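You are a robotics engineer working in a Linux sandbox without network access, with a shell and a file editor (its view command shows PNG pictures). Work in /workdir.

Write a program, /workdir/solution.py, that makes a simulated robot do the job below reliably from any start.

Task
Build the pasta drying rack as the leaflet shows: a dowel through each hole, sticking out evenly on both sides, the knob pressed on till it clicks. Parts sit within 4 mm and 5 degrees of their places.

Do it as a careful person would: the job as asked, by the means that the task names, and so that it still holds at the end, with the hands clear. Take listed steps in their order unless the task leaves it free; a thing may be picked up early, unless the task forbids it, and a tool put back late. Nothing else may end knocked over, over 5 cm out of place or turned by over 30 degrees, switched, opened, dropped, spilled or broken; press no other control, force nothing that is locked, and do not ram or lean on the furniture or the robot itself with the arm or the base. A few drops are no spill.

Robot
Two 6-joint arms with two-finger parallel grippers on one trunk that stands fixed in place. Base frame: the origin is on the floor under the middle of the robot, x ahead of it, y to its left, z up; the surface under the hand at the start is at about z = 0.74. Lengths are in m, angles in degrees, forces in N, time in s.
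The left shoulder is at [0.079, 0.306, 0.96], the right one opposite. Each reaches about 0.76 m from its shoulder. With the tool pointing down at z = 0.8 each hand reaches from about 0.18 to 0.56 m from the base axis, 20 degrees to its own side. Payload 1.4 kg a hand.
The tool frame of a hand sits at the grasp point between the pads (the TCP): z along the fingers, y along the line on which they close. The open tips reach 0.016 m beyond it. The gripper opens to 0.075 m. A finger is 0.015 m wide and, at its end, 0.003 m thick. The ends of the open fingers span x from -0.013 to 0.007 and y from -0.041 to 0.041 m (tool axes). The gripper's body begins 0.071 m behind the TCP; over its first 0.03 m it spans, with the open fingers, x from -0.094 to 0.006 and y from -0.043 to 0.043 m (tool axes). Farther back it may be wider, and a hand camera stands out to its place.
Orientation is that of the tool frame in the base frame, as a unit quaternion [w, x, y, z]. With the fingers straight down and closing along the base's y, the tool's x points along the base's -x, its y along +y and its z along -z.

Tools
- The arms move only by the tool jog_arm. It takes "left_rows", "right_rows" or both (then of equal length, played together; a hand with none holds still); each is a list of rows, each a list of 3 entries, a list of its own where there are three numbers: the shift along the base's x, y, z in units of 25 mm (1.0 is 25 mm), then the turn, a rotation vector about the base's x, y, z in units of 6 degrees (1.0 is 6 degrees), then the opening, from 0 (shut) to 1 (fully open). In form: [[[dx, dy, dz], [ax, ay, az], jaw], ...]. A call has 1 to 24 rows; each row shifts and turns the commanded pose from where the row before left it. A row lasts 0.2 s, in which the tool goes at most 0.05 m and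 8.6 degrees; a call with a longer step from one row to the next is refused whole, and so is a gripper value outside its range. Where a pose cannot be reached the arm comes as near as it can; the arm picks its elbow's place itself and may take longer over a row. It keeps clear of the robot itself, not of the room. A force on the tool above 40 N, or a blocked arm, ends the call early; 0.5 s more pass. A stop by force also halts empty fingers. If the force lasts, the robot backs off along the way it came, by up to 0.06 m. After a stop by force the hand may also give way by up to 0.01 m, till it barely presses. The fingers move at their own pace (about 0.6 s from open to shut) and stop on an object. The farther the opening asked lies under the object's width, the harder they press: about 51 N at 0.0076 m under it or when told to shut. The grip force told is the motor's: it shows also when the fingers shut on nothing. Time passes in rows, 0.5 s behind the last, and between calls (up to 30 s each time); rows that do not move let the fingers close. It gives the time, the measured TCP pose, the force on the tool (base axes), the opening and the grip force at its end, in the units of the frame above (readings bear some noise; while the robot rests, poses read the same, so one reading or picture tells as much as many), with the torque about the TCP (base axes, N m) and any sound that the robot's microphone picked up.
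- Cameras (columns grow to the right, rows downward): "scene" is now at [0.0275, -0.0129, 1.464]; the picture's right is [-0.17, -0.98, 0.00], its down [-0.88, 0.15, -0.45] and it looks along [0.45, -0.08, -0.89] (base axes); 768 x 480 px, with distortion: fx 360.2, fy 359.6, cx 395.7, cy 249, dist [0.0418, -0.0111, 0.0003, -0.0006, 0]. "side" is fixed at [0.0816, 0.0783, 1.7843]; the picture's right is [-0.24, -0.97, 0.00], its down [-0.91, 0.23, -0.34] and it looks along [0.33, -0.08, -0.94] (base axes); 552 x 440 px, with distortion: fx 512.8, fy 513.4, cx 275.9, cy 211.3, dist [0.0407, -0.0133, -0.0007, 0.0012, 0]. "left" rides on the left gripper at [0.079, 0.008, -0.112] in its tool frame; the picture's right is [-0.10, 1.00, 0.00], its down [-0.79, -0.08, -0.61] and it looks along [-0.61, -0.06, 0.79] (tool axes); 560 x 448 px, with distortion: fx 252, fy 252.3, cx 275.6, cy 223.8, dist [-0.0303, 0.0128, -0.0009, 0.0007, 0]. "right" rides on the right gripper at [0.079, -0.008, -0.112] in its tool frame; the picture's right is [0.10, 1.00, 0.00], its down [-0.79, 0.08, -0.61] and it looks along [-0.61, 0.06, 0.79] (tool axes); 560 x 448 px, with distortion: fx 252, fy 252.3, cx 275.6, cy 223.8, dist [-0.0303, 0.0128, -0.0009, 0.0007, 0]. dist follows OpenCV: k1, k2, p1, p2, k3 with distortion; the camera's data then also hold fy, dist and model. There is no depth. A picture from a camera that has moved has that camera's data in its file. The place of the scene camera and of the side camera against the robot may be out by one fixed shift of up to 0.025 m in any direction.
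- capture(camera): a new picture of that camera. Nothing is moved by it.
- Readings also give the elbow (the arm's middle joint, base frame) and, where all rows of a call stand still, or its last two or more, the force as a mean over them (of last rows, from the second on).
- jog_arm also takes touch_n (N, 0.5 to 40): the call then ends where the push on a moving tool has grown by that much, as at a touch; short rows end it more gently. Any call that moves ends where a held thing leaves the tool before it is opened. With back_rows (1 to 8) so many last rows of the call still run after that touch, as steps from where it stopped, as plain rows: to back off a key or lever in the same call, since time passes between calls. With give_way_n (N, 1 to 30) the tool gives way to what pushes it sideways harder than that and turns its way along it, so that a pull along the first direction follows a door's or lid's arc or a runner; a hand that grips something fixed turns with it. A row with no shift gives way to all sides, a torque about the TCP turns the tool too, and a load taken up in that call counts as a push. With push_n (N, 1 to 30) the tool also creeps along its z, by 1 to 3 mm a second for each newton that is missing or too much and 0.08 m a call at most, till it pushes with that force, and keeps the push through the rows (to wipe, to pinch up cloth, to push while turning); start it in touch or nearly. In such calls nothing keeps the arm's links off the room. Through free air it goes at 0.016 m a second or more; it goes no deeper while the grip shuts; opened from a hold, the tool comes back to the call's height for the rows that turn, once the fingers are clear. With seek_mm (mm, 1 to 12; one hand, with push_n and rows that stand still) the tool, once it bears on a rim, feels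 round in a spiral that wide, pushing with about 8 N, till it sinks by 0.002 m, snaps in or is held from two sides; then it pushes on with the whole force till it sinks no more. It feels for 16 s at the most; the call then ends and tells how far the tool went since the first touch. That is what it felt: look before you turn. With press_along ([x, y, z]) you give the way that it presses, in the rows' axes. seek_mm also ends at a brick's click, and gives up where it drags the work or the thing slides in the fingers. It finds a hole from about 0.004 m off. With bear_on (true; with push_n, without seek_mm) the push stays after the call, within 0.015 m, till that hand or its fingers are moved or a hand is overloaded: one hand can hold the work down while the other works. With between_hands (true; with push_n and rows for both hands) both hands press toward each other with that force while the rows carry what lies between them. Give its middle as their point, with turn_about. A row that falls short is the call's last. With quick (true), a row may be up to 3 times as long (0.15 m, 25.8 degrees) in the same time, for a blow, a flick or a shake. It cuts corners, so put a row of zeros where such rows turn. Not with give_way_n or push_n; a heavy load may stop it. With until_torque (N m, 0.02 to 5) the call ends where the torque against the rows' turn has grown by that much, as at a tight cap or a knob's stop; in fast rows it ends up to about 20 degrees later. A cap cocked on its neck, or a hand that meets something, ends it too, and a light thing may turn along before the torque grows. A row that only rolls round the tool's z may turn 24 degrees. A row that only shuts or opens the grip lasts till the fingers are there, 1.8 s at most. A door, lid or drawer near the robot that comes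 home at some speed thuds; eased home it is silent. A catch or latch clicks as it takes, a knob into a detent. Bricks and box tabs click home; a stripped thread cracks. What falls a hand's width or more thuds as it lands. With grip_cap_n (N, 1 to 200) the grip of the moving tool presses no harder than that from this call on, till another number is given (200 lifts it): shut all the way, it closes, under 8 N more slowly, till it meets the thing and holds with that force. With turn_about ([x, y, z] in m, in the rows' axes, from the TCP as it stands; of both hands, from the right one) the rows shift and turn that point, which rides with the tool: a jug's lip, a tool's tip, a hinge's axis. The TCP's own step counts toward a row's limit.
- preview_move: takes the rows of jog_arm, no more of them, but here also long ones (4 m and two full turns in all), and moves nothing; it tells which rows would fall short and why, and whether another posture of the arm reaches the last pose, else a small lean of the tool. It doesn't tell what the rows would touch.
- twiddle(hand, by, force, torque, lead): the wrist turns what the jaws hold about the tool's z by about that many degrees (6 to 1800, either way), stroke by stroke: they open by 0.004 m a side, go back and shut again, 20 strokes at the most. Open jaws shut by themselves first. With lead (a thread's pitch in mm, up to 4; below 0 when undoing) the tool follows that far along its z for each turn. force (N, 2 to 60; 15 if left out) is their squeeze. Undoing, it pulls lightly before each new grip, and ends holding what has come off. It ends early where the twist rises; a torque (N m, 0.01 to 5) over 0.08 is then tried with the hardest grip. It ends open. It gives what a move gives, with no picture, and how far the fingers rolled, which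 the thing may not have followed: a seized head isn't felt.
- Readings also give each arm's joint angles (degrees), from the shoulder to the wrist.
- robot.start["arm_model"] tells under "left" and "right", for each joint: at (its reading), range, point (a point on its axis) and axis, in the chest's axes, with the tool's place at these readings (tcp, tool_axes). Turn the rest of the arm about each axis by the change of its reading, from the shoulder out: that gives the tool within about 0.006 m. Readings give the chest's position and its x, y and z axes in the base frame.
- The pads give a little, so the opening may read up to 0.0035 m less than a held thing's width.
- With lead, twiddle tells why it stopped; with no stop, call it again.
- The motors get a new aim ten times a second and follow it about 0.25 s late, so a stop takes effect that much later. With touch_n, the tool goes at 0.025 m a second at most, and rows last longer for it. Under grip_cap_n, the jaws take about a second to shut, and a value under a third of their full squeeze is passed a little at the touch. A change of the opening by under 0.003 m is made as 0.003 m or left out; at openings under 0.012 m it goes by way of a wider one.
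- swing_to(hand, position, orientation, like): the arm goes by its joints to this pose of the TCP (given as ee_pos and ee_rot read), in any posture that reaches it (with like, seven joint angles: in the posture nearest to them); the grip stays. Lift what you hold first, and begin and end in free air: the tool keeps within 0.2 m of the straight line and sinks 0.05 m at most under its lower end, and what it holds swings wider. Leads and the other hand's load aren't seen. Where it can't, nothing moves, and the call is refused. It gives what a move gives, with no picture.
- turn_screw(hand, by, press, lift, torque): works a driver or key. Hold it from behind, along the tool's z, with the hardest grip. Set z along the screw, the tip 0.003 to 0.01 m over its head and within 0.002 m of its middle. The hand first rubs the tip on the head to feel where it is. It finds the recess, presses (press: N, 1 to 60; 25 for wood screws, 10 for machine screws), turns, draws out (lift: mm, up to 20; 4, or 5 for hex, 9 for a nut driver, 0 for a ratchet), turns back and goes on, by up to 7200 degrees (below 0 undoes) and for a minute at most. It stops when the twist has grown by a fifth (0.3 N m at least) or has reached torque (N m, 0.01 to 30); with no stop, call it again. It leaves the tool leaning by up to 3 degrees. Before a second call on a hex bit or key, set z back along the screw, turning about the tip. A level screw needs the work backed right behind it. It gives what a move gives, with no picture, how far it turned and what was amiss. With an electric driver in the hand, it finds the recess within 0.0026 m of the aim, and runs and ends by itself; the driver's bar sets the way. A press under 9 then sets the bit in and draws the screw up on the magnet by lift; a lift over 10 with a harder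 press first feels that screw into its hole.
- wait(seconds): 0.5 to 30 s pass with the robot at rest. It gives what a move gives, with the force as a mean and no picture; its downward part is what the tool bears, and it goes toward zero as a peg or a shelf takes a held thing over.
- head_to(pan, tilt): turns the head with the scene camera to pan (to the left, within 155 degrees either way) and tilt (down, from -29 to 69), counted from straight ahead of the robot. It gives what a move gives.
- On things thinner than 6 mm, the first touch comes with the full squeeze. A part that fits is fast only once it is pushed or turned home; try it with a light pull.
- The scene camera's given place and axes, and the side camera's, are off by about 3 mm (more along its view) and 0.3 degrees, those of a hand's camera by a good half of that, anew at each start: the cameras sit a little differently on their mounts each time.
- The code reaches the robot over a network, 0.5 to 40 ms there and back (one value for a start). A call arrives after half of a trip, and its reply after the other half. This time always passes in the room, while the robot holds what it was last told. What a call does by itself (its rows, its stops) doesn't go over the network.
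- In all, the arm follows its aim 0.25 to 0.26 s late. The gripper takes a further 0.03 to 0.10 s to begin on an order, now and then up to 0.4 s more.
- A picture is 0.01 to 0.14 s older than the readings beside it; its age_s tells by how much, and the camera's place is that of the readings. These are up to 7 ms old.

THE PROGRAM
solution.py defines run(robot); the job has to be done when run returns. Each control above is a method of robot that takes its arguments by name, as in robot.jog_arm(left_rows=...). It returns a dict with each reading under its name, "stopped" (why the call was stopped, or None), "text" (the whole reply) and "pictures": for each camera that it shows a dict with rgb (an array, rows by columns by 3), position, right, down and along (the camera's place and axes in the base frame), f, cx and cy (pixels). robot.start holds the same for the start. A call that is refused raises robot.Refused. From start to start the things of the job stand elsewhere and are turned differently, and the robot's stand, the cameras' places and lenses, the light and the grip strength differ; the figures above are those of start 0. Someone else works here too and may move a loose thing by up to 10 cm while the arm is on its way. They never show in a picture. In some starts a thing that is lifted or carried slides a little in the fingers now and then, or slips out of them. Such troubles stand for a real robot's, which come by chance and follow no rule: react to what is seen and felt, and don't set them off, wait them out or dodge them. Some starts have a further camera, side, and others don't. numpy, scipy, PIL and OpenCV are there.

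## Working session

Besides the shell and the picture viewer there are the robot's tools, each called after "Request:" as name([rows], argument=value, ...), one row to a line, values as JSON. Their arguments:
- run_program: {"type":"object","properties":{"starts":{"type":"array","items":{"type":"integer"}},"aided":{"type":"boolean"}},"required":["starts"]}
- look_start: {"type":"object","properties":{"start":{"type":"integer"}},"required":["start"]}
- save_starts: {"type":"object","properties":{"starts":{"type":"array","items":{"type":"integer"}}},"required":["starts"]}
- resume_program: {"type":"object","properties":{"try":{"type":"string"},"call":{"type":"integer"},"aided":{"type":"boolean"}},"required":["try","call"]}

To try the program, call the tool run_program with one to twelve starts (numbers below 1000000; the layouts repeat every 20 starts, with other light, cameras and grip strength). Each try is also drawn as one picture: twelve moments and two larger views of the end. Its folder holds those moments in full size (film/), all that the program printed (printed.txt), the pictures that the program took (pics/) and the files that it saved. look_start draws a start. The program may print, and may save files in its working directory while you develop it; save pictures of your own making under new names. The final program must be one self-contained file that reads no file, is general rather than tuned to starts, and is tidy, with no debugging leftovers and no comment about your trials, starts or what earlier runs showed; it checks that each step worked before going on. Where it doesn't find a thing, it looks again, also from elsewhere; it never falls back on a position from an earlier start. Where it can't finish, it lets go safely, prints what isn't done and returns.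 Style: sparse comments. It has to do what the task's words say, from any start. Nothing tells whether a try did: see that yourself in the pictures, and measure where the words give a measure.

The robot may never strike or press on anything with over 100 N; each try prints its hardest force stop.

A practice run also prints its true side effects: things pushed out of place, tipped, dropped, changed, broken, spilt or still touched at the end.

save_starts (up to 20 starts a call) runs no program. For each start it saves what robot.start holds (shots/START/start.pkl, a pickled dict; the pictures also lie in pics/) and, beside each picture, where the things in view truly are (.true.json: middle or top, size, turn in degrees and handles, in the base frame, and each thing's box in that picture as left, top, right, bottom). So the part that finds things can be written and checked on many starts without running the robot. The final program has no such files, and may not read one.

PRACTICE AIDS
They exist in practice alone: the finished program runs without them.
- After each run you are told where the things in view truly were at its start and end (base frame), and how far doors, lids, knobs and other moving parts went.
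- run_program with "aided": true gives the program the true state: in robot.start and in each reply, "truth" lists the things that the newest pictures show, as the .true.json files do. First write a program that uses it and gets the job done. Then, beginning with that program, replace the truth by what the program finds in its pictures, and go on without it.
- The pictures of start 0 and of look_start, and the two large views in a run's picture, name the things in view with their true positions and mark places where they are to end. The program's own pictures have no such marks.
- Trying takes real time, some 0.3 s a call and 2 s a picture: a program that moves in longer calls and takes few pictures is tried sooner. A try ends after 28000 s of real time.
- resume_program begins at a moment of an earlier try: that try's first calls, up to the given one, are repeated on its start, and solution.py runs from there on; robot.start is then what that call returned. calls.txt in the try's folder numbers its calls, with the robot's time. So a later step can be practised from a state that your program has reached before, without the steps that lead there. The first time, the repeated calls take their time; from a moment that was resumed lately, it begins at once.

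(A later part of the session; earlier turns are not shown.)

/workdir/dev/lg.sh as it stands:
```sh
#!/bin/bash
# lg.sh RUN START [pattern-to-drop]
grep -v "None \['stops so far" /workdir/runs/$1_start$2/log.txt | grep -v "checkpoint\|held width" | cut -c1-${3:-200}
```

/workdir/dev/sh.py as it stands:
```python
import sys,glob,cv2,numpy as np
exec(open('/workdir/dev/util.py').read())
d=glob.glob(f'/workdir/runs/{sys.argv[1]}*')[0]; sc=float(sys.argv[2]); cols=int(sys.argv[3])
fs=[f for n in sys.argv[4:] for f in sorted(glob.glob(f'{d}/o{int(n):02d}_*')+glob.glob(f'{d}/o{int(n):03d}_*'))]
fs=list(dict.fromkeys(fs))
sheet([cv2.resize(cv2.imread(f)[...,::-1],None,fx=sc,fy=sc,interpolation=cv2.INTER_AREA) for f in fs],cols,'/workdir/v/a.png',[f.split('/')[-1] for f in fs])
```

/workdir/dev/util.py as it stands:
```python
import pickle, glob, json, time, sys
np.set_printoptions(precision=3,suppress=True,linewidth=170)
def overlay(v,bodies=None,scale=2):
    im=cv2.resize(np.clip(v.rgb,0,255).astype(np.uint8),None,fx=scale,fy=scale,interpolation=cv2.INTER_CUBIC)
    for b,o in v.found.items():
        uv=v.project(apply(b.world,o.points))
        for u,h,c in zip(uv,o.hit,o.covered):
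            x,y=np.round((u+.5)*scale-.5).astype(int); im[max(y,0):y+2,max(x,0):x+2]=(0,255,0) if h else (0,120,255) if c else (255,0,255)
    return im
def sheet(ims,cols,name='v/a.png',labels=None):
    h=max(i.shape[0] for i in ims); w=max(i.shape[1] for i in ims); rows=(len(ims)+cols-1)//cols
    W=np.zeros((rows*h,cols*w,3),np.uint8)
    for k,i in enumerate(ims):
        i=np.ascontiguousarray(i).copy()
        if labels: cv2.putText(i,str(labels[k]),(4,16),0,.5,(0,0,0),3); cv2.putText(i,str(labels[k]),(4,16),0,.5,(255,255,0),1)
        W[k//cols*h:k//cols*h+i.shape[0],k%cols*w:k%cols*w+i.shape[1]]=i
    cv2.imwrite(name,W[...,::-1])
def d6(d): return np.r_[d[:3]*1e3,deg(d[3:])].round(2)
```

Request:
run_program(starts=[29,32,37,38,39,20,21,22,24], aided=true)

```text
start 29: the program ran to its end; ended at 918 s after 767 calls; force stops 0; side effects: none; picture: runs/054_start29/film.png
truly, at the start (base frame, m): rack foot middle [0.558, -0.061, 0.755], turned -127.0 degrees; rack post middle [0.493, 0.107, 0.754], turned -95.0 degrees; long dowel middle [0.498, 0.319, 0.757], turned 6.0 degrees; long dowel middle [0.502, 0.279, 0.757], turned 6.0 degrees; long dowel middle [0.483, -0.214, 0.757], turned -5.0 degrees; long dowel middle [0.48, -0.254, 0.757], turned -5.0 degrees; long dowel middle [0.506, 0.239, 0.757], turned 6.0 degrees; long dowel middle [0.511, 0.201, 0.757], turned 6.0 degrees; long dowel middle [0.476, -0.293, 0.757], turned -5.0 degrees; long dowel middle [0.473, -0.332, 0.757], turned -5.0 degrees; red knob middle [0.361, -0.004, 0.756], turned -156.0 degrees; short peppermint stick middle [0.42, 0.512, 0.769], turned -90.0 degrees; gingerbread man middle [0.395, 0.568, 0.778], turned -90.0 degrees; fir tree cookie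 middle [0.445, 0.568, 0.779], turned -90.0 degrees; short peppermint stick middle [0.47, 0.512, 0.769], turned -90.0 degrees; cookie rack middle [0.445, 0.55, 0.747], turned -90.0 degrees
truly, at the end (base frame, m): rack foot middle [0.557, -0.06, 0.755], turned -128.0 degrees; rack post middle [0.557, -0.06, 0.889], turned -128.0 degrees; long dowel middle [0.557, -0.06, 0.999], turned -38.0 degrees; long dowel middle [0.558, -0.061, 0.952], turned -38.0 degrees; long dowel middle [0.556, -0.061, 0.832], turned 51.0 degrees; long dowel middle [0.556, -0.06, 0.879], turned 52.0 degrees; long dowel middle [0.556, -0.06, 0.904], turned -38.0 degrees; long dowel middle [0.558, -0.06, 0.855], turned -38.0 degrees; long dowel middle [0.556, -0.061, 0.928], turned 53.0 degrees; long dowel middle [0.557, -0.059, 0.976], turned 52.0 degrees; red knob middle [0.557, -0.06, 1.036], turned 107.0 degrees; gingerbread man middle [0.395, 0.568, 0.778], turned -90.0 degrees; short peppermint stick middle [0.42, 0.512, 0.769], turned -90.0 degrees; fir tree cookie middle [0.445, 0.568, 0.779], turned -90.0 degrees; short peppermint stick middle [0.47, 0.512, 0.769], turned -90.0 degrees; cookie rack middle [0.445, 0.55, 0.747], turned -90.0 degrees

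start 32: the program ran to its end; ended at 1299 s after 969 calls; force stops 0; side effects: none; picture: runs/054_start32/film.png
truly, at the start (base frame, m): rack foot middle [0.462, 0.044, 0.755], turned 157.0 degrees; rack post middle [0.363, 0.175, 0.754], turned -90.0 degrees; long dowel middle [0.425, 0.377, 0.757], turned 3.0 degrees; long dowel middle [0.427, 0.337, 0.757], turned 3.0 degrees; long dowel middle [0.398, -0.174, 0.757], turned -1.0 degrees; long dowel middle [0.397, -0.214, 0.757], turned -1.0 degrees; long dowel middle [0.43, 0.297, 0.757], turned 3.0 degrees; long dowel middle [0.432, 0.258, 0.757], turned 3.0 degrees; long dowel middle [0.396, -0.254, 0.757], turned -1.0 degrees; long dowel middle [0.396, -0.293, 0.757], turned -1.0 degrees; red knob middle [0.312, -0.045, 0.756], turned 155.0 degrees; dowel rest middle [0.428, 0.317, 0.748], turned -87.0 degrees; dowel rest middle [0.397, -0.234, 0.748], turned -91.0 degrees; long peppermint stick middle [0.515, 0.446, 0.758], turned -90.0 degrees; leaflet middle [0.694, 0.04, 0.873], turned -90.0 degrees; short peppermint stick middle [0.32, 0.562, 0.769], turned -90.0 degrees
truly, at the end (base frame, m): rack foot middle [0.488, 0.043, 0.755], turned -135.0 degrees; rack post middle [0.488, 0.043, 0.889], turned -135.0 degrees; long dowel middle [0.488, 0.043, 0.976], turned 45.0 degrees; long dowel middle [0.488, 0.043, 0.928], turned -135.0 degrees; long dowel middle [0.488, 0.043, 0.856], turned 136.0 degrees; long dowel middle [0.487, 0.044, 0.904], turned 135.0 degrees; long dowel middle [0.49, 0.045, 0.879], turned -135.0 degrees; long dowel middle [0.489, 0.044, 0.832], turned -135.0 degrees; long dowel middle [0.487, 0.044, 0.952], turned 135.0 degrees; long dowel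 middle [0.488, 0.043, 1.0], turned 135.0 degrees; red knob middle [0.488, 0.043, 1.036], turned 154.0 degrees; short peppermint stick middle [0.32, 0.562, 0.769], turned -90.0 degrees; gingerbread man middle [0.295, 0.618, 0.778], turned -90.0 degrees; short peppermint stick middle [0.37, 0.562, 0.769], turned -90.0 degrees; fir tree cookie middle [0.345, 0.618, 0.779], turned -90.0 degrees; cookie rack middle [0.345, 0.6, 0.747], turned -90.0 degrees

start 37: the program ran to its end; ended at 1015 s after 780 calls; force stops 0; side effects: none; picture: runs/054_start37/film.png
truly, at the start (base frame, m): rack foot middle [0.498, -0.033, 0.755], turned -9.0 degrees; rack post middle [0.464, 0.103, 0.754], turned -95.0 degrees; long dowel middle [0.467, 0.294, 0.757], turned -6.0 degrees; long dowel middle [0.463, 0.254, 0.757], turned -6.0 degrees; long dowel middle [0.473, -0.189, 0.757], turned -9.0 degrees; long dowel middle [0.467, -0.228, 0.757], turned -9.0 degrees; long dowel middle [0.459, 0.214, 0.757], turned -6.0 degrees; long dowel middle [0.455, 0.175, 0.757], turned -6.0 degrees; long dowel middle [0.462, -0.268, 0.757], turned -9.0 degrees; long dowel middle [0.456, -0.307, 0.757], turned -9.0 degrees; red knob middle [0.336, -0.06, 0.756], turned -98.0 degrees; short peppermint stick middle [0.37, 0.512, 0.769], turned -90.0 degrees; gingerbread man middle [0.345, 0.568, 0.778], turned -90.0 degrees; short peppermint stick middle [0.42, 0.512, 0.769], turned -90.0 degrees; fir tree cookie middle [0.395, 0.568, 0.779], turned -90.0 degrees; cookie rack middle [0.395, 0.55, 0.747], turned -90.0 degrees
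truly, at the end (base frame, m): rack foot middle [0.484, -0.051, 0.755], turned 46.0 degrees; rack post middle [0.483, -0.051, 0.889], turned -134.0 degrees; long dowel middle [0.484, -0.052, 1.0], turned -44.0 degrees; long dowel middle [0.482, -0.05, 0.952], turned -44.0 degrees; long dowel middle [0.484, -0.05, 0.832], turned 46.0 degrees; long dowel middle [0.484, -0.05, 0.88], turned 46.0 degrees; long dowel middle [0.485, -0.053, 0.904], turned -44.0 degrees; long dowel middle [0.484, -0.051, 0.856], turned -45.0 degrees; long dowel middle [0.481, -0.052, 0.928], turned 46.0 degrees; long dowel middle [0.484, -0.05, 0.976], turned 46.0 degrees; red knob middle [0.483, -0.051, 1.036], turned -23.0 degrees; gingerbread man middle [0.345, 0.568, 0.778], turned -90.0 degrees; short peppermint stick middle [0.37, 0.512, 0.769], turned -90.0 degrees; fir tree cookie middle [0.395, 0.568, 0.779], turned -90.0 degrees; short peppermint stick middle [0.42, 0.512, 0.769], turned -90.0 degrees; cookie rack middle [0.395, 0.55, 0.747], turned -90.0 degrees

start 38: the program ran to its end; ended at 1255 s after 936 calls; force stops 0; side effects: none; picture: runs/054_start38/film.png
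truly, at the start (base frame, m): rack foot middle [0.486, -0.009, 0.755], turned -74.0 degrees; rack post middle [0.442, 0.123, 0.754], turned -89.0 degrees; long dowel middle [0.456, 0.332, 0.757], turned 7.0 degrees; long dowel middle [0.461, 0.292, 0.757], turned 7.0 degrees; long dowel middle [0.467, -0.221, 0.757], turned -2.0 degrees; long dowel middle [0.466, -0.261, 0.757], turned -2.0 degrees; long dowel middle [0.465, 0.252, 0.757], turned 7.0 degrees; long dowel middle [0.47, 0.214, 0.757], turned 7.0 degrees; long dowel middle [0.464, -0.301, 0.757], turned -2.0 degrees; long dowel middle [0.462, -0.34, 0.757], turned -2.0 degrees; red knob middle [0.311, -0.118, 0.756], turned 91.0 degrees; dowel rest middle [0.463, 0.273, 0.748], turned -83.0 degrees; dowel rest middle [0.465, -0.28, 0.748], turned -92.0 degrees; long peppermint stick middle [0.565, 0.396, 0.758], turned -90.0 degrees; leaflet middle [0.725, -0.075, 0.873], turned -90.0 degrees
truly, at the end (base frame, m): rack foot middle [0.474, -0.026, 0.755], turned -136.0 degrees; rack post middle [0.474, -0.026, 0.889], turned -136.0 degrees; long dowel middle [0.474, -0.025, 1.0], turned -46.0 degrees; long dowel middle [0.473, -0.026, 0.952], turned -46.0 degrees; long dowel middle [0.474, -0.026, 0.832], turned 44.0 degrees; long dowel middle [0.475, -0.026, 0.88], turned 44.0 degrees; long dowel middle [0.474, -0.025, 0.904], turned -46.0 degrees; long dowel middle [0.476, -0.028, 0.856], turned -45.0 degrees; long dowel middle [0.473, -0.027, 0.928], turned 44.0 degrees; long dowel middle [0.474, -0.027, 0.976], turned 44.0 degrees; red knob middle [0.474, -0.026, 1.036], turned 91.0 degrees; gingerbread man middle [0.345, 0.568, 0.778], turned -90.0 degrees; short peppermint stick middle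 [0.37, 0.512, 0.769], turned -90.0 degrees; fir tree cookie middle [0.395, 0.568, 0.779], turned -90.0 degrees; short peppermint stick middle [0.42, 0.512, 0.769], turned -90.0 degrees; cookie rack middle [0.395, 0.55, 0.747], turned -90.0 degrees

start 39: the program ran to its end; ended at 1056 s after 811 calls; force stops 0; side effects: none; picture: runs/054_start39/film.png
truly, at the start (base frame, m): rack foot middle [0.278, -0.066, 0.755], turned -80.0 degrees; rack post middle [0.31, 0.069, 0.754], turned -91.0 degrees; long dowel middle [0.314, 0.271, 0.757], turned 4.0 degrees; long dowel middle [0.317, 0.231, 0.757], turned 4.0 degrees; long dowel middle [0.314, -0.252, 0.757], turned 12.0 degrees; long dowel middle [0.323, -0.291, 0.757], turned 12.0 degrees; long dowel middle [0.32, 0.191, 0.757], turned 4.0 degrees; long dowel middle [0.322, 0.152, 0.757], turned 4.0 degrees; long dowel middle [0.331, -0.33, 0.757], turned 12.0 degrees; long dowel middle [0.339, -0.369, 0.757], turned 12.0 degrees; red knob middle [0.431, -0.122, 0.756], turned -34.0 degrees; dowel rest middle [0.327, -0.31, 0.748], turned -78.0 degrees; dowel rest middle [0.318, 0.212, 0.748], turned -86.0 degrees; leaflet middle [0.583, -0.103, 0.873], turned -90.0 degrees; long peppermint stick middle [0.415, 0.346, 0.758], turned -90.0 degrees
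truly, at the end (base frame, m): rack foot middle [0.316, -0.082, 0.755], turned -134.0 degrees; rack post middle [0.316, -0.082, 0.889], turned -134.0 degrees; long dowel middle [0.316, -0.083, 0.976], turned 46.0 degrees; long dowel middle [0.315, -0.083, 0.928], turned 46.0 degrees; long dowel middle [0.315, -0.08, 0.856], turned -44.0 degrees; long dowel middle [0.317, -0.082, 0.904], turned -44.0 degrees; long dowel middle [0.316, -0.082, 0.88], turned 45.0 degrees; long dowel middle [0.316, -0.081, 0.832], turned 46.0 degrees; long dowel middle [0.316, -0.081, 0.952], turned -43.0 degrees; long dowel middle [0.316, -0.081, 1.0], turned -44.0 degrees; red knob middle [0.316, -0.082, 1.036], turned -108.0 degrees; gingerbread man middle [0.195, 0.518, 0.778], turned -90.0 degrees; fir tree cookie middle [0.245, 0.518, 0.779], turned -90.0 degrees; short peppermint stick middle [0.22, 0.462, 0.769], turned -90.0 degrees; surfboard cookie middle [0.295, 0.518, 0.783], turned -90.0 degrees; short peppermint stick middle [0.27, 0.462, 0.769], turned -90.0 degrees

start 20: the program ran to its end; ended at 1320 s after 954 calls; force stops 0; side effects: none; picture: runs/054_start20/film.png
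truly, at the start (base frame, m): rack foot middle [0.379, -0.183, 0.755], turned -179.0 degrees; rack post middle [0.394, -0.006, 0.754], turned -82.0 degrees; long dowel middle [0.431, 0.195, 0.757], turned -5.0 degrees; long dowel middle [0.427, 0.155, 0.757], turned -5.0 degrees; long dowel middle [0.377, -0.31, 0.757], turned -7.0 degrees; long dowel middle [0.372, -0.35, 0.757], turned -7.0 degrees; long dowel middle [0.424, 0.115, 0.757], turned -5.0 degrees; long dowel middle [0.421, 0.077, 0.757], turned -5.0 degrees; long dowel middle [0.367, -0.39, 0.757], turned -7.0 degrees; long dowel middle [0.362, -0.428, 0.757], turned -7.0 degrees; red knob middle [0.277, -0.078, 0.756], turned -175.0 degrees; dowel rest middle [0.37, -0.369, 0.748], turned -97.0 degrees; dowel rest middle [0.426, 0.136, 0.748], turned -95.0 degrees; leaflet middle [0.692, -0.081, 0.873], turned -90.0 degrees; long peppermint stick middle [0.515, 0.296, 0.758], turned -90.0 degrees
truly, at the end (base frame, m): rack foot middle [0.42, -0.155, 0.755], turned -135.0 degrees; rack post middle [0.42, -0.155, 0.889], turned -136.0 degrees; long dowel middle [0.421, -0.154, 0.976], turned 44.0 degrees; long dowel middle [0.421, -0.154, 0.928], turned 44.0 degrees; long dowel middle [0.419, -0.153, 0.856], turned -45.0 degrees; long dowel middle [0.422, -0.156, 0.903], turned -46.0 degrees; long dowel middle [0.419, -0.156, 0.88], turned 45.0 degrees; long dowel middle [0.419, -0.156, 0.832], turned 45.0 degrees; long dowel middle [0.421, -0.155, 0.952], turned -46.0 degrees; long dowel middle [0.421, -0.156, 1.0], turned -46.0 degrees; red knob middle [0.42, -0.155, 1.036], turned 170.0 degrees; gingerbread man middle [0.295, 0.468, 0.778], turned -90.0 degrees; fir tree cookie middle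 [0.345, 0.468, 0.779], turned -90.0 degrees; short peppermint stick middle [0.32, 0.412, 0.769], turned -90.0 degrees; cookie rack middle [0.345, 0.45, 0.747], turned -90.0 degrees; surfboard cookie middle [0.395, 0.468, 0.783], turned -90.0 degrees

start 21: the program ran to its end; ended at 1045 s after 828 calls; force stops 0; side effects: none; picture: runs/054_start21/film.png
truly, at the start (base frame, m): rack foot middle [0.404, -0.09, 0.755], turned -105.0 degrees; rack post middle [0.339, 0.059, 0.754], turned -86.0 degrees; long dowel middle [0.333, 0.248, 0.757], turned 0.0 degrees; long dowel middle [0.333, 0.208, 0.757], turned 0.0 degrees; long dowel middle [0.353, -0.245, 0.757], turned -1.0 degrees; long dowel middle [0.352, -0.285, 0.757], turned -1.0 degrees; long dowel middle [0.333, 0.168, 0.757], turned 0.0 degrees; long dowel middle [0.333, 0.129, 0.757], turned 0.0 degrees; long dowel middle [0.351, -0.325, 0.757], turned -1.0 degrees; long dowel middle [0.351, -0.364, 0.757], turned -1.0 degrees; red knob middle [0.249, -0.128, 0.756], turned -98.0 degrees; dowel rest middle [0.352, -0.304, 0.748], turned -91.0 degrees; dowel rest middle [0.333, 0.188, 0.748], turned -90.0 degrees; leaflet middle [0.634, -0.038, 0.873], turned -92.0 degrees; long peppermint stick middle [0.465, 0.346, 0.758], turned -90.0 degrees
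truly, at the end (base frame, m): rack foot middle [0.345, -0.091, 0.755], turned -134.0 degrees; rack post middle [0.345, -0.091, 0.889], turned -134.0 degrees; long dowel middle [0.345, -0.092, 0.976], turned 46.0 degrees; long dowel middle [0.345, -0.092, 0.928], turned 46.0 degrees; long dowel middle [0.346, -0.092, 0.856], turned -44.0 degrees; long dowel middle [0.345, -0.091, 0.904], turned -44.0 degrees; long dowel middle [0.344, -0.093, 0.88], turned 46.0 degrees; long dowel middle [0.345, -0.091, 0.832], turned 46.0 degrees; long dowel middle [0.346, -0.092, 0.952], turned -44.0 degrees; long dowel middle [0.346, -0.092, 1.0], turned -44.0 degrees; red knob middle [0.345, -0.091, 1.036], turned 21.0 degrees; gingerbread man middle [0.245, 0.518, 0.778], turned -90.0 degrees; short peppermint stick middle [0.27, 0.462, 0.769], turned -90.0 degrees; fir tree cookie middle [0.295, 0.518, 0.779], turned -90.0 degrees; short peppermint stick middle [0.32, 0.462, 0.769], turned -90.0 degrees; surfboard cookie middle [0.345, 0.518, 0.783], turned -90.0 degrees

start 22: the program ran to its end; ended at 1909 s after 1328 calls; force stops 0; side effects: rack dowel is still touched; picture: runs/054_start22/film.png
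truly, at the start (base frame, m): rack foot middle [0.26, -0.149, 0.755], turned -175.0 degrees; rack post middle [0.327, -0.03, 0.754], turned -91.0 degrees; long dowel middle [0.297, 0.177, 0.757], turned -2.0 degrees; long dowel middle [0.295, 0.137, 0.757], turned -2.0 degrees; long dowel middle [0.287, -0.33, 0.757], turned -5.0 degrees; long dowel middle [0.284, -0.37, 0.757], turned -5.0 degrees; long dowel middle [0.293, 0.097, 0.757], turned -2.0 degrees; long dowel middle [0.292, 0.058, 0.757], turned -2.0 degrees; long dowel middle [0.281, -0.41, 0.757], turned -5.0 degrees; long dowel middle [0.278, -0.449, 0.757], turned -5.0 degrees; red knob middle [0.396, -0.23, 0.756], turned 64.0 degrees; dowel rest middle [0.294, 0.118, 0.748], turned -92.0 degrees; dowel rest middle [0.283, -0.389, 0.748], turned -95.0 degrees; long peppermint stick middle [0.415, 0.246, 0.758], turned -90.0 degrees; leaflet middle [0.585, -0.16, 0.873], turned -91.0 degrees; short peppermint stick middle [0.27, 0.362, 0.769], turned -90.0 degrees
truly, at the end (base frame, m): rack foot middle [0.236, -0.139, 0.755], turned 120.0 degrees; rack post middle [0.238, -0.138, 0.889], turned 120.0 degrees; long dowel middle [0.238, -0.137, 1.0], turned 30.0 degrees; long dowel middle [0.24, -0.137, 0.952], turned 31.0 degrees; long dowel middle [0.237, -0.137, 0.832], turned -61.0 degrees; long dowel middle [0.238, -0.138, 0.88], turned -61.0 degrees; long dowel middle [0.237, -0.138, 0.904], turned 30.0 degrees; long dowel middle [0.239, -0.137, 0.856], turned 29.0 degrees; long dowel middle [0.239, -0.138, 0.928], turned -60.0 degrees; long dowel middle [0.239, -0.137, 0.976], turned -60.0 degrees; red knob middle [0.24, -0.136, 1.037], turned 125.0 degrees; gingerbread man middle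 [0.195, 0.418, 0.778], turned -90.0 degrees; fir tree cookie middle [0.245, 0.418, 0.779], turned -90.0 degrees; surfboard cookie middle [0.295, 0.418, 0.783], turned -90.0 degrees; short peppermint stick middle [0.22, 0.362, 0.769], turned -90.0 degrees; cookie rack middle [0.245, 0.4, 0.747], turned -90.0 degrees

start 24: the program ran to its end; ended at 1093 s after 880 calls; force stops 0; side effects: none; picture: runs/054_start24/film.png
truly, at the start (base frame, m): rack foot middle [0.353, -0.006, 0.755], turned -102.0 degrees; rack post middle [0.314, 0.12, 0.754], turned -90.0 degrees; long dowel middle [0.307, 0.329, 0.757], turned 2.0 degrees; long dowel middle [0.308, 0.289, 0.757], turned 2.0 degrees; long dowel middle [0.287, -0.18, 0.757], turned -4.0 degrees; long dowel middle [0.284, -0.22, 0.757], turned -4.0 degrees; long dowel middle [0.309, 0.249, 0.757], turned 2.0 degrees; long dowel middle [0.31, 0.211, 0.757], turned 2.0 degrees; long dowel middle [0.281, -0.259, 0.757], turned -4.0 degrees; long dowel middle [0.278, -0.298, 0.757], turned -4.0 degrees; red knob middle [0.222, -0.118, 0.756], turned 59.0 degrees; dowel rest middle [0.283, -0.239, 0.748], turned -94.0 degrees; dowel rest middle [0.309, 0.27, 0.748], turned -88.0 degrees; leaflet middle [0.583, -0.133, 0.873], turned -92.0 degrees; long peppermint stick middle [0.415, 0.396, 0.758], turned -90.0 degrees; short peppermint stick middle [0.27, 0.512, 0.769], turned -90.0 degrees
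truly, at the end (base frame, m): rack foot middle [0.314, -0.027, 0.755], turned -137.0 degrees; rack post middle [0.313, -0.026, 0.889], turned -137.0 degrees; long dowel middle [0.313, -0.025, 0.976], turned 43.0 degrees; long dowel middle [0.314, -0.025, 0.928], turned 43.0 degrees; long dowel middle [0.313, -0.027, 0.856], turned -47.0 degrees; long dowel middle [0.313, -0.025, 0.904], turned -47.0 degrees; long dowel middle [0.313, -0.028, 0.88], turned 43.0 degrees; long dowel middle [0.313, -0.027, 0.832], turned 43.0 degrees; long dowel middle [0.311, -0.024, 0.952], turned -47.0 degrees; long dowel middle [0.312, -0.025, 1.0], turned -47.0 degrees; red knob middle [0.312, -0.025, 1.037], turned 135.0 degrees; short peppermint stick middle [0.22, 0.512, 0.769], turned -90.0 degrees; short peppermint stick middle [0.27, 0.512, 0.769], turned -90.0 degrees; gingerbread man middle [0.195, 0.568, 0.778], turned -90.0 degrees; fir tree cookie middle [0.245, 0.568, 0.779], turned -90.0 degrees; surfboard cookie middle [0.295, 0.568, 0.783], turned -90.0 degrees
```

```bash
cd /workdir; cat runs/054_start22/printed.txt | head; dev/lg.sh 054 22 200 | grep -v "entered\| enter \|ERR\| put \|slid\|dowel rest\|checkpoint\|held width" | cut -c1-230 | head -150
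```

```text
   0.0 STEP 1 get_ready
  10.1 STEP 2 survey
  10.1   find 0 missing []
  10.1 STEP 3 calibrate
  80.8 STEP 4 furnish
  89.1 STEP 5 draw_post_near
  89.1 STEP 6 place_foot
  89.1  pick k right grasp 5 comfort 13 [ 388.01 -233.43  756.02]
 119.1    TRUTH moved red knob [ 396. -230.  756.] 64.0 -> [ 438. -147.  756.] 80.0 @ pic 16
 119.1  pick f right grasp 6 comfort 20 [ 251.38 -152.6   740.86]
 141.6    TRUTH moved rack foot [ 260. -149.  755.] -175.0 -> [ 302. -181.  755.] 135.0 @ pic 23
 141.6 STEP 7 set_post
 141.6  pick p left grasp 0 comfort 8 [177.21 -31.52 754.65]
 236.6 STEP 8 thread 0 0.0052
 236.6  pick d2 right grasp 13 comfort 21 [ 277.28 -334.01  756.25]
 285.4    TRUTH moved rack foot [ 302. -181.  755.] 135.0 -> [ 294. -173.  755.] 135.0 @ pic 62
 285.4   see x2 62l d2 74/82 p 114/120 f 25/28 | moved [-0.3 -0.5  1.6  0.4  0.5  0.2] 
 285.4    twist [ 23.05 -23.45   0.63]
 338.1    TRUE post [ 294. -172.  889.] 0:0.0 | est -0.8
 338.1 STEP 9 thread 1 0.0052
 338.1  pick d1 left grasp 12 comfort 18 [279.68  56.63 756.66]
 361.0    inhand 84 85 d1 [-6.1 -0.3  1.4  0.   1.   0.1]
 402.7    TRUE post [ 295. -173.  889.] 0:-1.4 1:-0.7 | est -1.0 -0.3
 402.7 STEP 10 thread 2 0.0052
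 402.7  pick d4 right grasp 13 comfort 23 [ 273.49 -373.08  757.4 ]
 420.1    TRUTH new long dowel [ 280. -413.  757.] -6.0 @ pic 103
 420.1    TRUTH new long dowel [ 276. -453.  757.] -6.0 @ pic 103
 469.6    TRUE post [ 294. -172.  889.] 0:0.0 1:-1.4 2:1.4 | est -1.1 -0.5 0.8
 469.6 STEP 11 thread 3 0.0052
 469.6  pick d5 left grasp 12 comfort 18 [281.08  95.08 757.  ]
 490.7    inhand 127 128 d5 [-3.8 -0.   0.  -0.   0.8 -0. ]
 535.0    TRUE post [ 294. -173.  889.] 0:-0.7 1:-1.4 2:0.0 3:0.0 | est -1.1 -0.7 0.9 0.1
 535.0 STEP 12 thread 4 0.0052
 535.0  pick d7 right grasp 13 comfort 22 [ 270.26 -415.21  756.26]
 554.2    inhand 148 149 d7 [-26.   -1.1  -0.2   0.    0.   -0.1]
 567.9    inhand 152 d7 [28.9 -0.   1.8  0.   0.5  0.2]
 605.7    TRUE post [ 294. -173.  889.] 0:-0.7 1:-0.7 2:0.7 3:0.0 4:0.7 | est -1.1 -0.8 1.0 0.1 0.5
 605.7 STEP 13 thread 5 0.0052
 605.7  pick d3 left grasp 12 comfort 18 [282.61 135.75 756.39]
 672.7   see x1 188r 189s f 66/71 p 108/114 d1 180/196 d2 30/30 d3 152/192 d4 4/4 d5 173/189 d7 57/59 | moved [-1.5  0.3  0.  -0.1  0.   0. ] 
 672.7    TRUE post [ 294. -173.  889.] 0:-0.7 1:-0.7 2:0.7 3:0.0 4:0.7 5:0.0 | est -1.1 -0.9 1.0 0.1 0.5 2.2
 672.7 STEP 14 thread 6 0.0052
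 672.7  pick d6 right grasp 14 comfort 24 [ 266.84 -453.95  757.06]
 691.1    inhand 192 193 d6 [-37.8  -0.7   5.8   0.    0.4  -0. ]
 703.6    inhand 196 d6 [ 2.7  0.   3.6 -0.   0.2  0. ]
 705.1    TRUTH moved rack foot [ 294. -173.  755.] 135.0 -> [ 295. -172.  760.] 135.0 @ pic 197
 705.1    inhand 197 d6 [ 0.9 -0.1 -0.9  0.   3.7  0.1]
 706.7    inhand 198 d6 [ 1.   0.  -0.2 -0.   4.2  0.1]
 711.7    TRUTH moved rack foot [ 295. -172.  760.] 135.0 -> [ 296. -171.  763.] 135.0 @ pic 200
 711.7    inhand 200 d6 [ 0.5 -0.2  0.6  0.3  4.6  0.6]
 713.3    inhand 201 d6 [ 0.3 -0.  -0.   0.2  4.9  0.4]
 715.5    inhand 202 d6 [-0.8  0.  -0.7  0.3  4.8  0.5]
 717.7    TRUTH moved rack foot [ 296. -171.  763.] 135.0 -> [ 295. -172.  760.] 135.0 @ pic 203
 717.7    inhand 203 d6 [-0.2  0.1 -1.2  0.1  4.8  0.2]
 719.9    inhand 204 d6 [ 2.8  0.1 -2.9  0.1  4.4  0.1]
 722.2    inhand 205 d6 [ 0.3  0.2 -3.   0.4  6.2  0.4]
 722.2   see x2 205l d6 75/79 p 64/71 f 18/19 | moved [-3.5 -4.8  9.1  3.5  3.9  3.5] 
 722.2    twist [ 19.56 -19.11   0.6 ]
 736.5    TRUTH moved rack foot [ 295. -172.  760.] 135.0 -> [ 295. -172.  755.] 135.0 @ pic 206
 736.5    inhand 206 207 d6 [ 13.8   2.  -18.1  -2.    1.8  -1.4]
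 763.8    TRUTH moved rack foot [ 295. -172.  755.] 135.0 -> [ 294. -169.  755.] 134.0 @ pic 217
 780.1    TRUTH moved rack foot [ 294. -169.  755.] 134.0 -> [ 287. -161.  756.] 132.0 @ pic 220
 780.1   see x1 220l d6 92/98 p 40/48 f 8/10 | moved [ 0.5 -0.2  0.1 -0.   0.  -0.1] 
 795.5    TRUTH moved rack foot [ 287. -161.  756.] 132.0 -> [ 277. -150.  755.] 131.0 @ pic 222
 795.5   see x1 222l d6 93/98 p 48/55 f 8/10 | moved [ 0.4 -0.2  0.1  0.3  0.3 -0.2] 
 800.6    TRUTH moved rack foot [ 277. -150.  755.] 131.0 -> [ 269. -143.  755.] 131.0 @ pic 223
 800.6   see x1 223l d6 93/97 p 56/64 f 8/10 | moved [ 0.  -0.5 -0.   0.1 -0.  -0.1] 
 821.3    TRUTH moved rack foot [ 269. -143.  755.] 131.0 -> [ 243. -135.  755.] 120.0 @ pic 225
 821.3   see x3 225s f 22/37 k 55/55 d0 96/106 | moved [-27.6  10.   -0.    0.1   0.  -10. ] 
 821.3   find 225 missing []
 829.1   see x2 226l f 54/56 p 56/59 d1 18/18 d2 100/109 d3 14/16 d4 111/112 d6 102/108 d7 110/112 | moved [-0.3 -0.3 -0.2  0.3 -0.2 -0.3] 
 840.8  REGRIP [-34.19  58.61   0.25]
 874.5   see x2 235l 236s f 36/42 p 125/137 d1 77/86 d2 92/102 d3 66/72 d4 100/102 d5 55/67 d6 162/167 d7 140/142 | moved [-0.7  0.2 -0.1  0.1  0.   0.1] 
 874.5    TRUE post [ 244. -134.  889.] 0:-1.4 1:6.3 2:0.0 3:11.7 4:0.5 5:13.9 6:-0.9 | est -1.0 -0.5 0.1 0.3 0.3 5.2 -1.1
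 874.5 STEP 15 thread 7 0.0052
 874.5  pick d0 left grasp 12 comfort 23 [282.58 175.01 756.69]
 942.5   see x2 258r 259s f 33/34 p 90/101 d0 145/169 d1 124/141 d2 32/42 d3 170/183 d4 10/10 d5 148/168 d6 94/98 d7 38/38 | moved [-0.5 -0.   0.  -0.1 -0.1  0.1] 
 942.5    TRUE post [ 243. -134.  889.] 0:-0.5 1:6.7 2:1.4 3:9.8 4:1.4 5:8.9 6:0.5 7:-3.6 | est -1.1 1.3 0.0 10.3 0.2 6.9 -1.2 -4.7
 942.5 STEP 16 even_out
 976.6   see x1 262l f 14/14 p 28/30 d0 100/113 d1 92/112 d3 95/113 d5 98/106 d6 23/23 d7 9/9 | moved [ 0.1 -1.4  0.1 -0.1  0.1  0.4] 
 988.5   see x1 263r f 55/58 p 43/47 d0 70/77 d1 97/110 d2 4/4 d3 94/112 d5 100/114 d6 34/38 d7 4/4 | moved [-0.8  1.6 -0.1  0.  -0.1 -0. ] 
1013.9  REGRIP [-6.33 -3.58  0.14]
1043.3    TRUTH moved rack foot [ 243. -135.  755.] 120.0 -> [ 239. -137.  755.] 120.0 @ pic 270
1091.2   see x1 279r 280s f 45/52 p 94/113 d0 141/168 d1 158/192 d2 58/70 d3 174/184 d4 35/35 d5 176/194 d6 97/100 d7 58/66 | moved [-2.1  0.2 -0.   0.   0.1  0. ] 
1116.9  REGRIP [-8.52 -4.9   0.21]
1192.4  REGRIP [-6.38 -3.64  0.17]
1253.7  REGRIP [ 3.02  1.73 -0.08]
1279.1    preview says no right
1304.3  REGRIP [ 4.28  2.44 -0.12]
1398.3  REGRIP [ 3.24  1.84 -0.09]
1449.1    TRUTH moved rack foot [ 239. -137.  755.] 120.0 -> [ 236. -139.  755.] 120.0 @ pic 341
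1449.1   see x2 341l 342s f 45/45 p 110/125 d0 101/106 d1 171/206 d2 15/26 d3 144/159 d5 188/204 d6 64/70 | moved [-0.4 -0.6 -0.1  0.   0.  -0.1] 
1472.0  REGRIP [ 5.55  3.17 -0.16]
1517.5   see x2 358l 359s f 44/44 p 119/130 d0 118/127 d1 162/202 d2 15/26 d3 126/138 d5 156/174 d6 64/70 | moved [-0.5 -0.4 -0.   0.   0.  -0.2] 
1529.7   see x2 360l f 10/10 p 55/59 d0 36/36 d1 9/9 d2 90/94 d3 33/33 d4 100/104 d5 12/12 d6 93/104 d7 98/99 | moved [-1.  -0.3  0.   0.  -0.  -0.2] 
1589.0  REGRIP [ 3.34  1.92 -0.09]
1614.5   see x4 372l 373s f 43/44 p 112/125 d0 119/132 d1 161/192 d2 11/25 d3 140/166 d5 170/184 d6 54/61 | moved [-0.5  0.  -0.   0.   0.  -0.1] ASTRAY d2
1614.5 TROUBLE the dowel is not where it was @ ['even_out:1827', 'thread:1813', 'centre:1799', 'measure:1764', 'confirm:1427']
1628.8   find 374 missing []
1698.5  REGRIP [ 2.26  1.32 -0.07]
1797.9    TRUE post [ 238. -137.  889.] 0:-0.5 1:0.9 2:0.9 3:-0.9 4:1.4 5:0.9 6:0.5 7:0.0 | est -0.9 1.6 0.9 -0.2 0.9 0.4 0.3 -1.7
1797.9 STEP 17 press_knob
1797.9  pick k left grasp 7 comfort 18 [ 425.95 -148.74  756.  ]
1856.3    !! ['heard: snap']
1861.2    TRUE post [ 238. -138.  889.] 0:-1.4 1:1.4 2:0.0 3:-0.9 4:0.5 5:2.2 6:-0.4 7:0.5 | est -0.9 1.6 0.9 -0.2 0.9 0.4 0.2 -1.7
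1861.2 STEP 18 even_out
1901.5    TRUE post [ 238. -138.  889.] 0:-1.4 1:1.4 2:0.0 3:-0.9 4:0.5 5:2.2 6:-0.4 7:0.5 | est -1.0 1.4 0.8 -0.5 1.0 0.7 0.4 -2.1
1901.5 STEP 19 get_ready
1909.2    TRUE post [ 238. -138.  889.] 0:-1.4 1:1.4 2:0.0 3:-0.9 4:0.5 5:2.2 6:-0.4 7:0.5 | est -1.0 1.4 0.8 -0.5 1.0 0.7 0.4 -2.1
```

View /workdir/runs/054_start22/film.png

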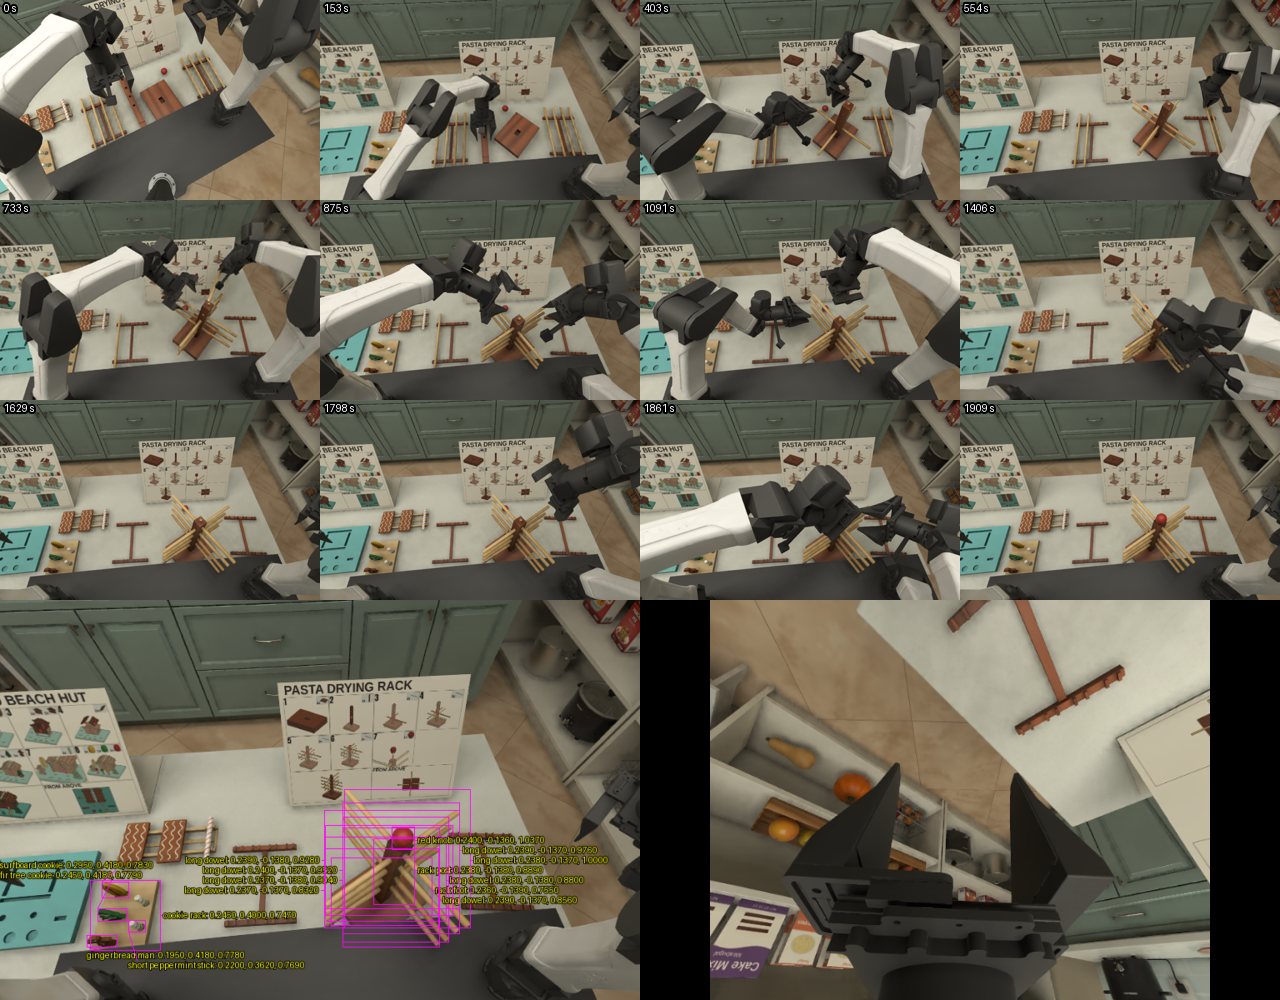

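```bash
cd /workdir; awk '/STEP 12/,/STEP 13/' runs/054_start22/log.txt | cut -c1-260; awk '/STEP 14/,/STEP 15/' runs/054_start22/log.txt | cut -c1-330; python dev/sh.py 054_start22 0.6 3 191 192 193 194 195 196 197 205 220
```

```text
 535.0 STEP 12 thread 4 0.0052
 535.0  pick d7 right grasp 13 comfort 22 [ 270.26 -415.21  756.26]
 546.0    ERR 146 d7 [11.  6. -1.]
 547.4    ERR 147 d7 [11.  6. -1.]
 554.2    slid 148 149 dowel -22
 554.2    ERR 148 149 d7 [-14.   4.  -0.]
 554.2    inhand 148 149 d7 [-26.   -1.1  -0.2   0.    0.   -0.1]
 554.2  held width 0.0087
 554.2  enter d7 right comfort 23 way [-0.71  0.7  -0.02]
 559.0    ERR 150 151 d7 [-27.   2.   0.] f [ 6. 10.  1.]
 567.9    slid 152 dowel 20
 567.9    ERR 152 d7 [ 3.  2. -3.] f [ 6. 10.  1.]
 567.9    inhand 152 d7 [28.9 -0.   1.8  0.   0.5  0.2]
 569.7    slid 153 dowel -4
 569.7    ERR 153 d7 [ 3.  2. -3.] f [ 6. 10.  1.]
 571.1    ERR 154 d7 [ 3.  2. -2.] f [ 6. 10.  1.]
 574.7    ERR 155 d7 [ 6.  0. -1.] f [ 6. 10.  1.]
 576.1    ERR 156 d7 [ 6.  1. -2.] f [ 6. 10.  1.]
 577.7    ERR 157 d7 [ 8.  0. -2.] f [ 6. 10.  1.]
 578.9    ERR 158 d7 [ 7. -0. -2.] f [ 6. 10.  1.]
 585.7    ERR 159 d7 [ 7. -1. -1.] f [ 7. 10.  1.]
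 585.7  entered [ 93.9 -93.1   6.   -1.   -1.3   0.2]
 588.8    ERR 160 d7 [ 7. -0. -2.] f [ 7. 10.  1.]
 590.8    ERR 161 d7 [ 6. -1. -2.] f [ 7. 10.  1.]
 592.9    ERR 162 d7 [ 6. -0. -1.] f [ 7. 10.  1.]
 595.0    ERR 163 d7 [ 5. -0. -1.] f [7. 9. 1.]
 597.1    ERR 164 d7 [ 4. -1. -0.] f [7. 9. 1.]
 599.2    ERR 165 d7 [ 3.  1. -0.] f [7. 8. 1.]
 601.1    ERR 166 f [ 8. 10.  1.]
 602.8  slide 133(2.2/-0.4) 111(1.5/-0.4) 94(1.8/0.3) 72(1.6/-0.4) 53(1.5/-0.4) 34(1.6/-0.3) 18(1.5/0.8) 1(-1.7/0.4) foot [-0.3  0.9  0.3]
 605.7    TRUE post [ 294. -173.  889.] 0:-0.7 1:-0.7 2:0.7 3:0.0 4:0.7 | est -1.1 -0.8 1.0 0.1 0.5
 605.7 checkpoint 12 call 468 cpu 76
 605.7 STEP 13 thread 5 0.0052
 672.7 STEP 14 thread 6 0.0052
 672.7  pick d6 right grasp 14 comfort 24 [ 266.84 -453.95  757.06]
 684.5    ERR 190 d6 [12.  6. -0.]
 686.1    ERR 191 d6 [12.  6.  0.]
 691.1    slid 192 193 dowel -37
 691.1    ERR 192 193 d6 [-27.   4.   2.]
 691.1    inhand 192 193 d6 [-37.8  -0.7   5.8   0.    0.4  -0. ]
 691.1  held width 0.0087
 691.1  enter d6 right comfort 24 way [-0.72  0.7  -0.02]
 694.6    ERR 194 195 d6 [-38.  -2.   4.] f [ 6. 10. -1.]
 703.6    ERR 196 d6 [-35.  -0.  -1.] f [ 5. 10. -1.]
 703.6    inhand 196 d6 [ 2.7  0.   3.6 -0.   0.2  0. ]
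 705.1    TRUTH moved rack foot [ 294. -173.  755.] 135.0 -> [ 295. -172.  760.] 135.0 @ pic 197
 705.1    ERR 197 d6 [-34.  -2.   1.] f [ 5. 10. -4.]
 705.1    inhand 197 d6 [ 0.9 -0.1 -0.9  0.   3.7  0.1]
 706.7    ERR 198 d6 [-31.  -5.   2.] f [ 5. 11. -6.]
 706.7    inhand 198 d6 [ 1.   0.  -0.2 -0.   4.2  0.1]
 710.0    ERR 199 d6 [-33.   0.   1.] f [ 6. 10. -6.]
 711.7    TRUTH moved rack foot [ 295. -172.  760.] 135.0 -> [ 296. -171.  763.] 135.0 @ pic 200
 711.7    ERR 200 d6 [-34.  -3.  -1.] f [ 6.  8. -7.]
 711.7    inhand 200 d6 [ 0.5 -0.2  0.6  0.3  4.6  0.6]
 713.3    ERR 201 d6 [-33.  -2.  -1.] f [ 6.  8. -6.]
 713.3    inhand 201 d6 [ 0.3 -0.  -0.   0.2  4.9  0.4]
 715.5    ERR 202 d6 [-34.  -2.  -2.] f [ 6.  8. -5.]
 715.5    inhand 202 d6 [-0.8  0.  -0.7  0.3  4.8  0.5]
 717.7    TRUTH moved rack foot [ 296. -171.  763.] 135.0 -> [ 295. -172.  760.] 135.0 @ pic 203
 717.7    ERR 203 d6 [-32.  -1.  -1.] f [ 6.  7. -4.]
 717.7    inhand 203 d6 [-0.2  0.1 -1.2  0.1  4.8  0.2]
 719.9    ERR 204 d6 [-28.  -2.  -3.] f [ 6.  8. -4.]
 719.9    inhand 204 d6 [ 2.8  0.1 -2.9  0.1  4.4  0.1]
 722.2    ERR 205 d6 [-25.  -3.  -3.] p [ 5. -1. -1.] f [ 6. 12. -2.]
 722.2    inhand 205 d6 [ 0.3  0.2 -3.   0.4  6.2  0.4]
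 722.2   see x2 205l d6 75/79 p 64/71 f 18/19 | moved [-3.5 -4.8  9.1  3.5  3.9  3.5] 
 722.2    twist [ 19.56 -19.11   0.6 ]
 736.5    TRUTH moved rack foot [ 295. -172.  760.] 135.0 -> [ 295. -172.  755.] 135.0 @ pic 206
 736.5    slid 206 207 dowel 21
 736.5    ERR 206 207 d6 [-5.  1. -2.] f [ 7. 11.  1.]
 736.5    inhand 206 207 d6 [ 13.8   2.  -18.1  -2.    1.8  -1.4]
 739.6    ERR 208 f [ 7. 11.  1.]
 742.4    ERR 209 f [ 7. 11.  1.]
 743.6    ERR 210 f [ 7. 11.  1.]
 745.9    ERR 211 f [ 7. 12.  1.]
 747.4    ERR 212 f [ 7. 12.  1.]
 754.2    ERR 213 f [ 7. 12.  1.]
 754.2  entered [ 96.6 -99.    3.7  -0.   -0.5  -0.4]
 757.2    ERR 214 f [ 7. 11.  1.]
 759.6    ERR 215 f [ 7. 11.  1.]
 761.7    ERR 216 f [ 6. 11.  1.]
 763.8    TRUTH moved rack foot [ 295. -172.  755.] 135.0 -> [ 294. -169.  755.] 134.0 @ pic 217
 763.8    ERR 217 f [ 6. 11.  1.]
 768.9    ERR 218 f [ 5. 11.  1.]
 775.0    ERR 219 f [ 5. 11.  0.]
 780.1    TRUTH moved rack foot [ 294. -169.  755.] 134.0 -> [ 287. -161.  756.] 132.0 @ pic 220
 780.1    ERR 220 f [ 4. 10.  0.]
 780.1   see x1 220l d6 92/98 p 40/48 f 8/10 | moved [ 0.5 -0.2  0.1 -0.   0.  -0.1] 
 785.2    ERR 221 f [ 5. 11.  1.]
 795.5    TRUTH moved rack foot [ 287. -161.  756.] 132.0 -> [ 277. -150.  755.] 131.0 @ pic 222
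 795.5    ERR 222 f [ 3. 10.  1.]
 795.5   see x1 222l d6 93/98 p 48/55 f 8/10 | moved [ 0.4 -0.2  0.1  0.3  0.3 -0.2] 
 800.6    TRUTH moved rack foot [ 277. -150.  755.] 131.0 -> [ 269. -143.  755.] 131.0 @ pic 223
 800.6    ERR 223 f [ 4. 10.  1.]
 800.6   see x1 223l d6 93/97 p 56/64 f 8/10 | moved [ 0.  -0.5 -0.   0.1 -0.  -0.1] 
 805.8    ERR 224 f [ 4. 10.  1.]
 805.8  slide 138(1.7/-0.3) 126(1.6/1.2) 102(2.1/0.1) 88(2.5/1.5) JAM 71(1.8/1.5) TW 67(2.3/2.2) TW JAM 68(1.9/1.9) TW 66(1.6/1.8) TW JAM foot [-23.4  28.3  -4.1]
 808.8 TROUBLE dowel 7 sticks in its hole @ ['thread:1807', 'centre:1787', 'slide:1743']
 821.3    TRUTH moved rack foot [ 269. -143.  755.] 131.0 -> [ 243. -135.  755.] 120.0 @ pic 225
 821.3    ERR 225 f [ 4. 11.  1.] k [ 1. 12.  0.] d0 [13.  3. -0.]
 821.3   see x3 225s f 22/37 k 55/55 d0 96/106 | moved [-27.6  10.   -0.    0.1   0.  -10. ] 
 821.3   find 225 missing []
 829.1    ERR 226 d1 [ 8. -0. -1.] d3 [10. -0.  0.] d5 [11. -1. -1.]
 829.1   see x2 226l f 54/56 p 56/59 d1 18/18 d2 100/109 d3 14/16 d4 111/112 d6 102/108 d7 110/112 | moved [-0.3 -0.3 -0.2  0.3 -0.2 -0.3] 
 840.8    ERR 227 p [ 3. -1.  0.] d1 [ 8. -0. -1.] d3 [ 8. -0.  0.] d5 [11. -1. -1.]
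 840.8  REGRIP [-34.19  58.61   0.25]
 845.2    ERR 228 d6 [3. 5. 6.]
 847.5    ERR 229 d6 [3. 6. 6.]
 859.6    ERR 230 f [ 4. 11.  1.]
 863.2    ERR 231 f [ 4. 11.  1.]
 865.4    ERR 232 f [ 4. 11.  1.]
 867.6    ERR 233 f [ 4. 11.  1.]
 869.5    ERR 234 f [ 3. 11.  1.]
 871.6  slide 70(1.9/-0.3) 55(2.1/0.8) 36(1.8/1.3) 18(1.9/1.6) 0(1.5/1.6) foot [ 0.6 -0.4 -0.1]
 874.5    slid 235 236 dowel 6
 874.5    ERR 235 236 d1 [ 7. -0. -1.] d3 [ 8.  0. -0.] d5 [11. -0. -1.]
 874.5   see x2 235l 236s f 36/42 p 125/137 d1 77/86 d2 92/102 d3 66/72 d4 100/102 d5 55/67 d6 162/167 d7 140/142 | moved [-0.7  0.2 -0.1  0.1  0.   0.1] 
 874.5    TRUE post [ 244. -134.  889.] 0:-1.4 1:6.3 2:0.0 3:11.7 4:0.5 5:13.9 6:-0.9 | est -1.0 -0.5 0.1 0.3 0.3 5.2 -1.1
 874.5 checkpoint 14 call 661 cpu 95
 874.5 STEP 15 thread 7 0.0052
```

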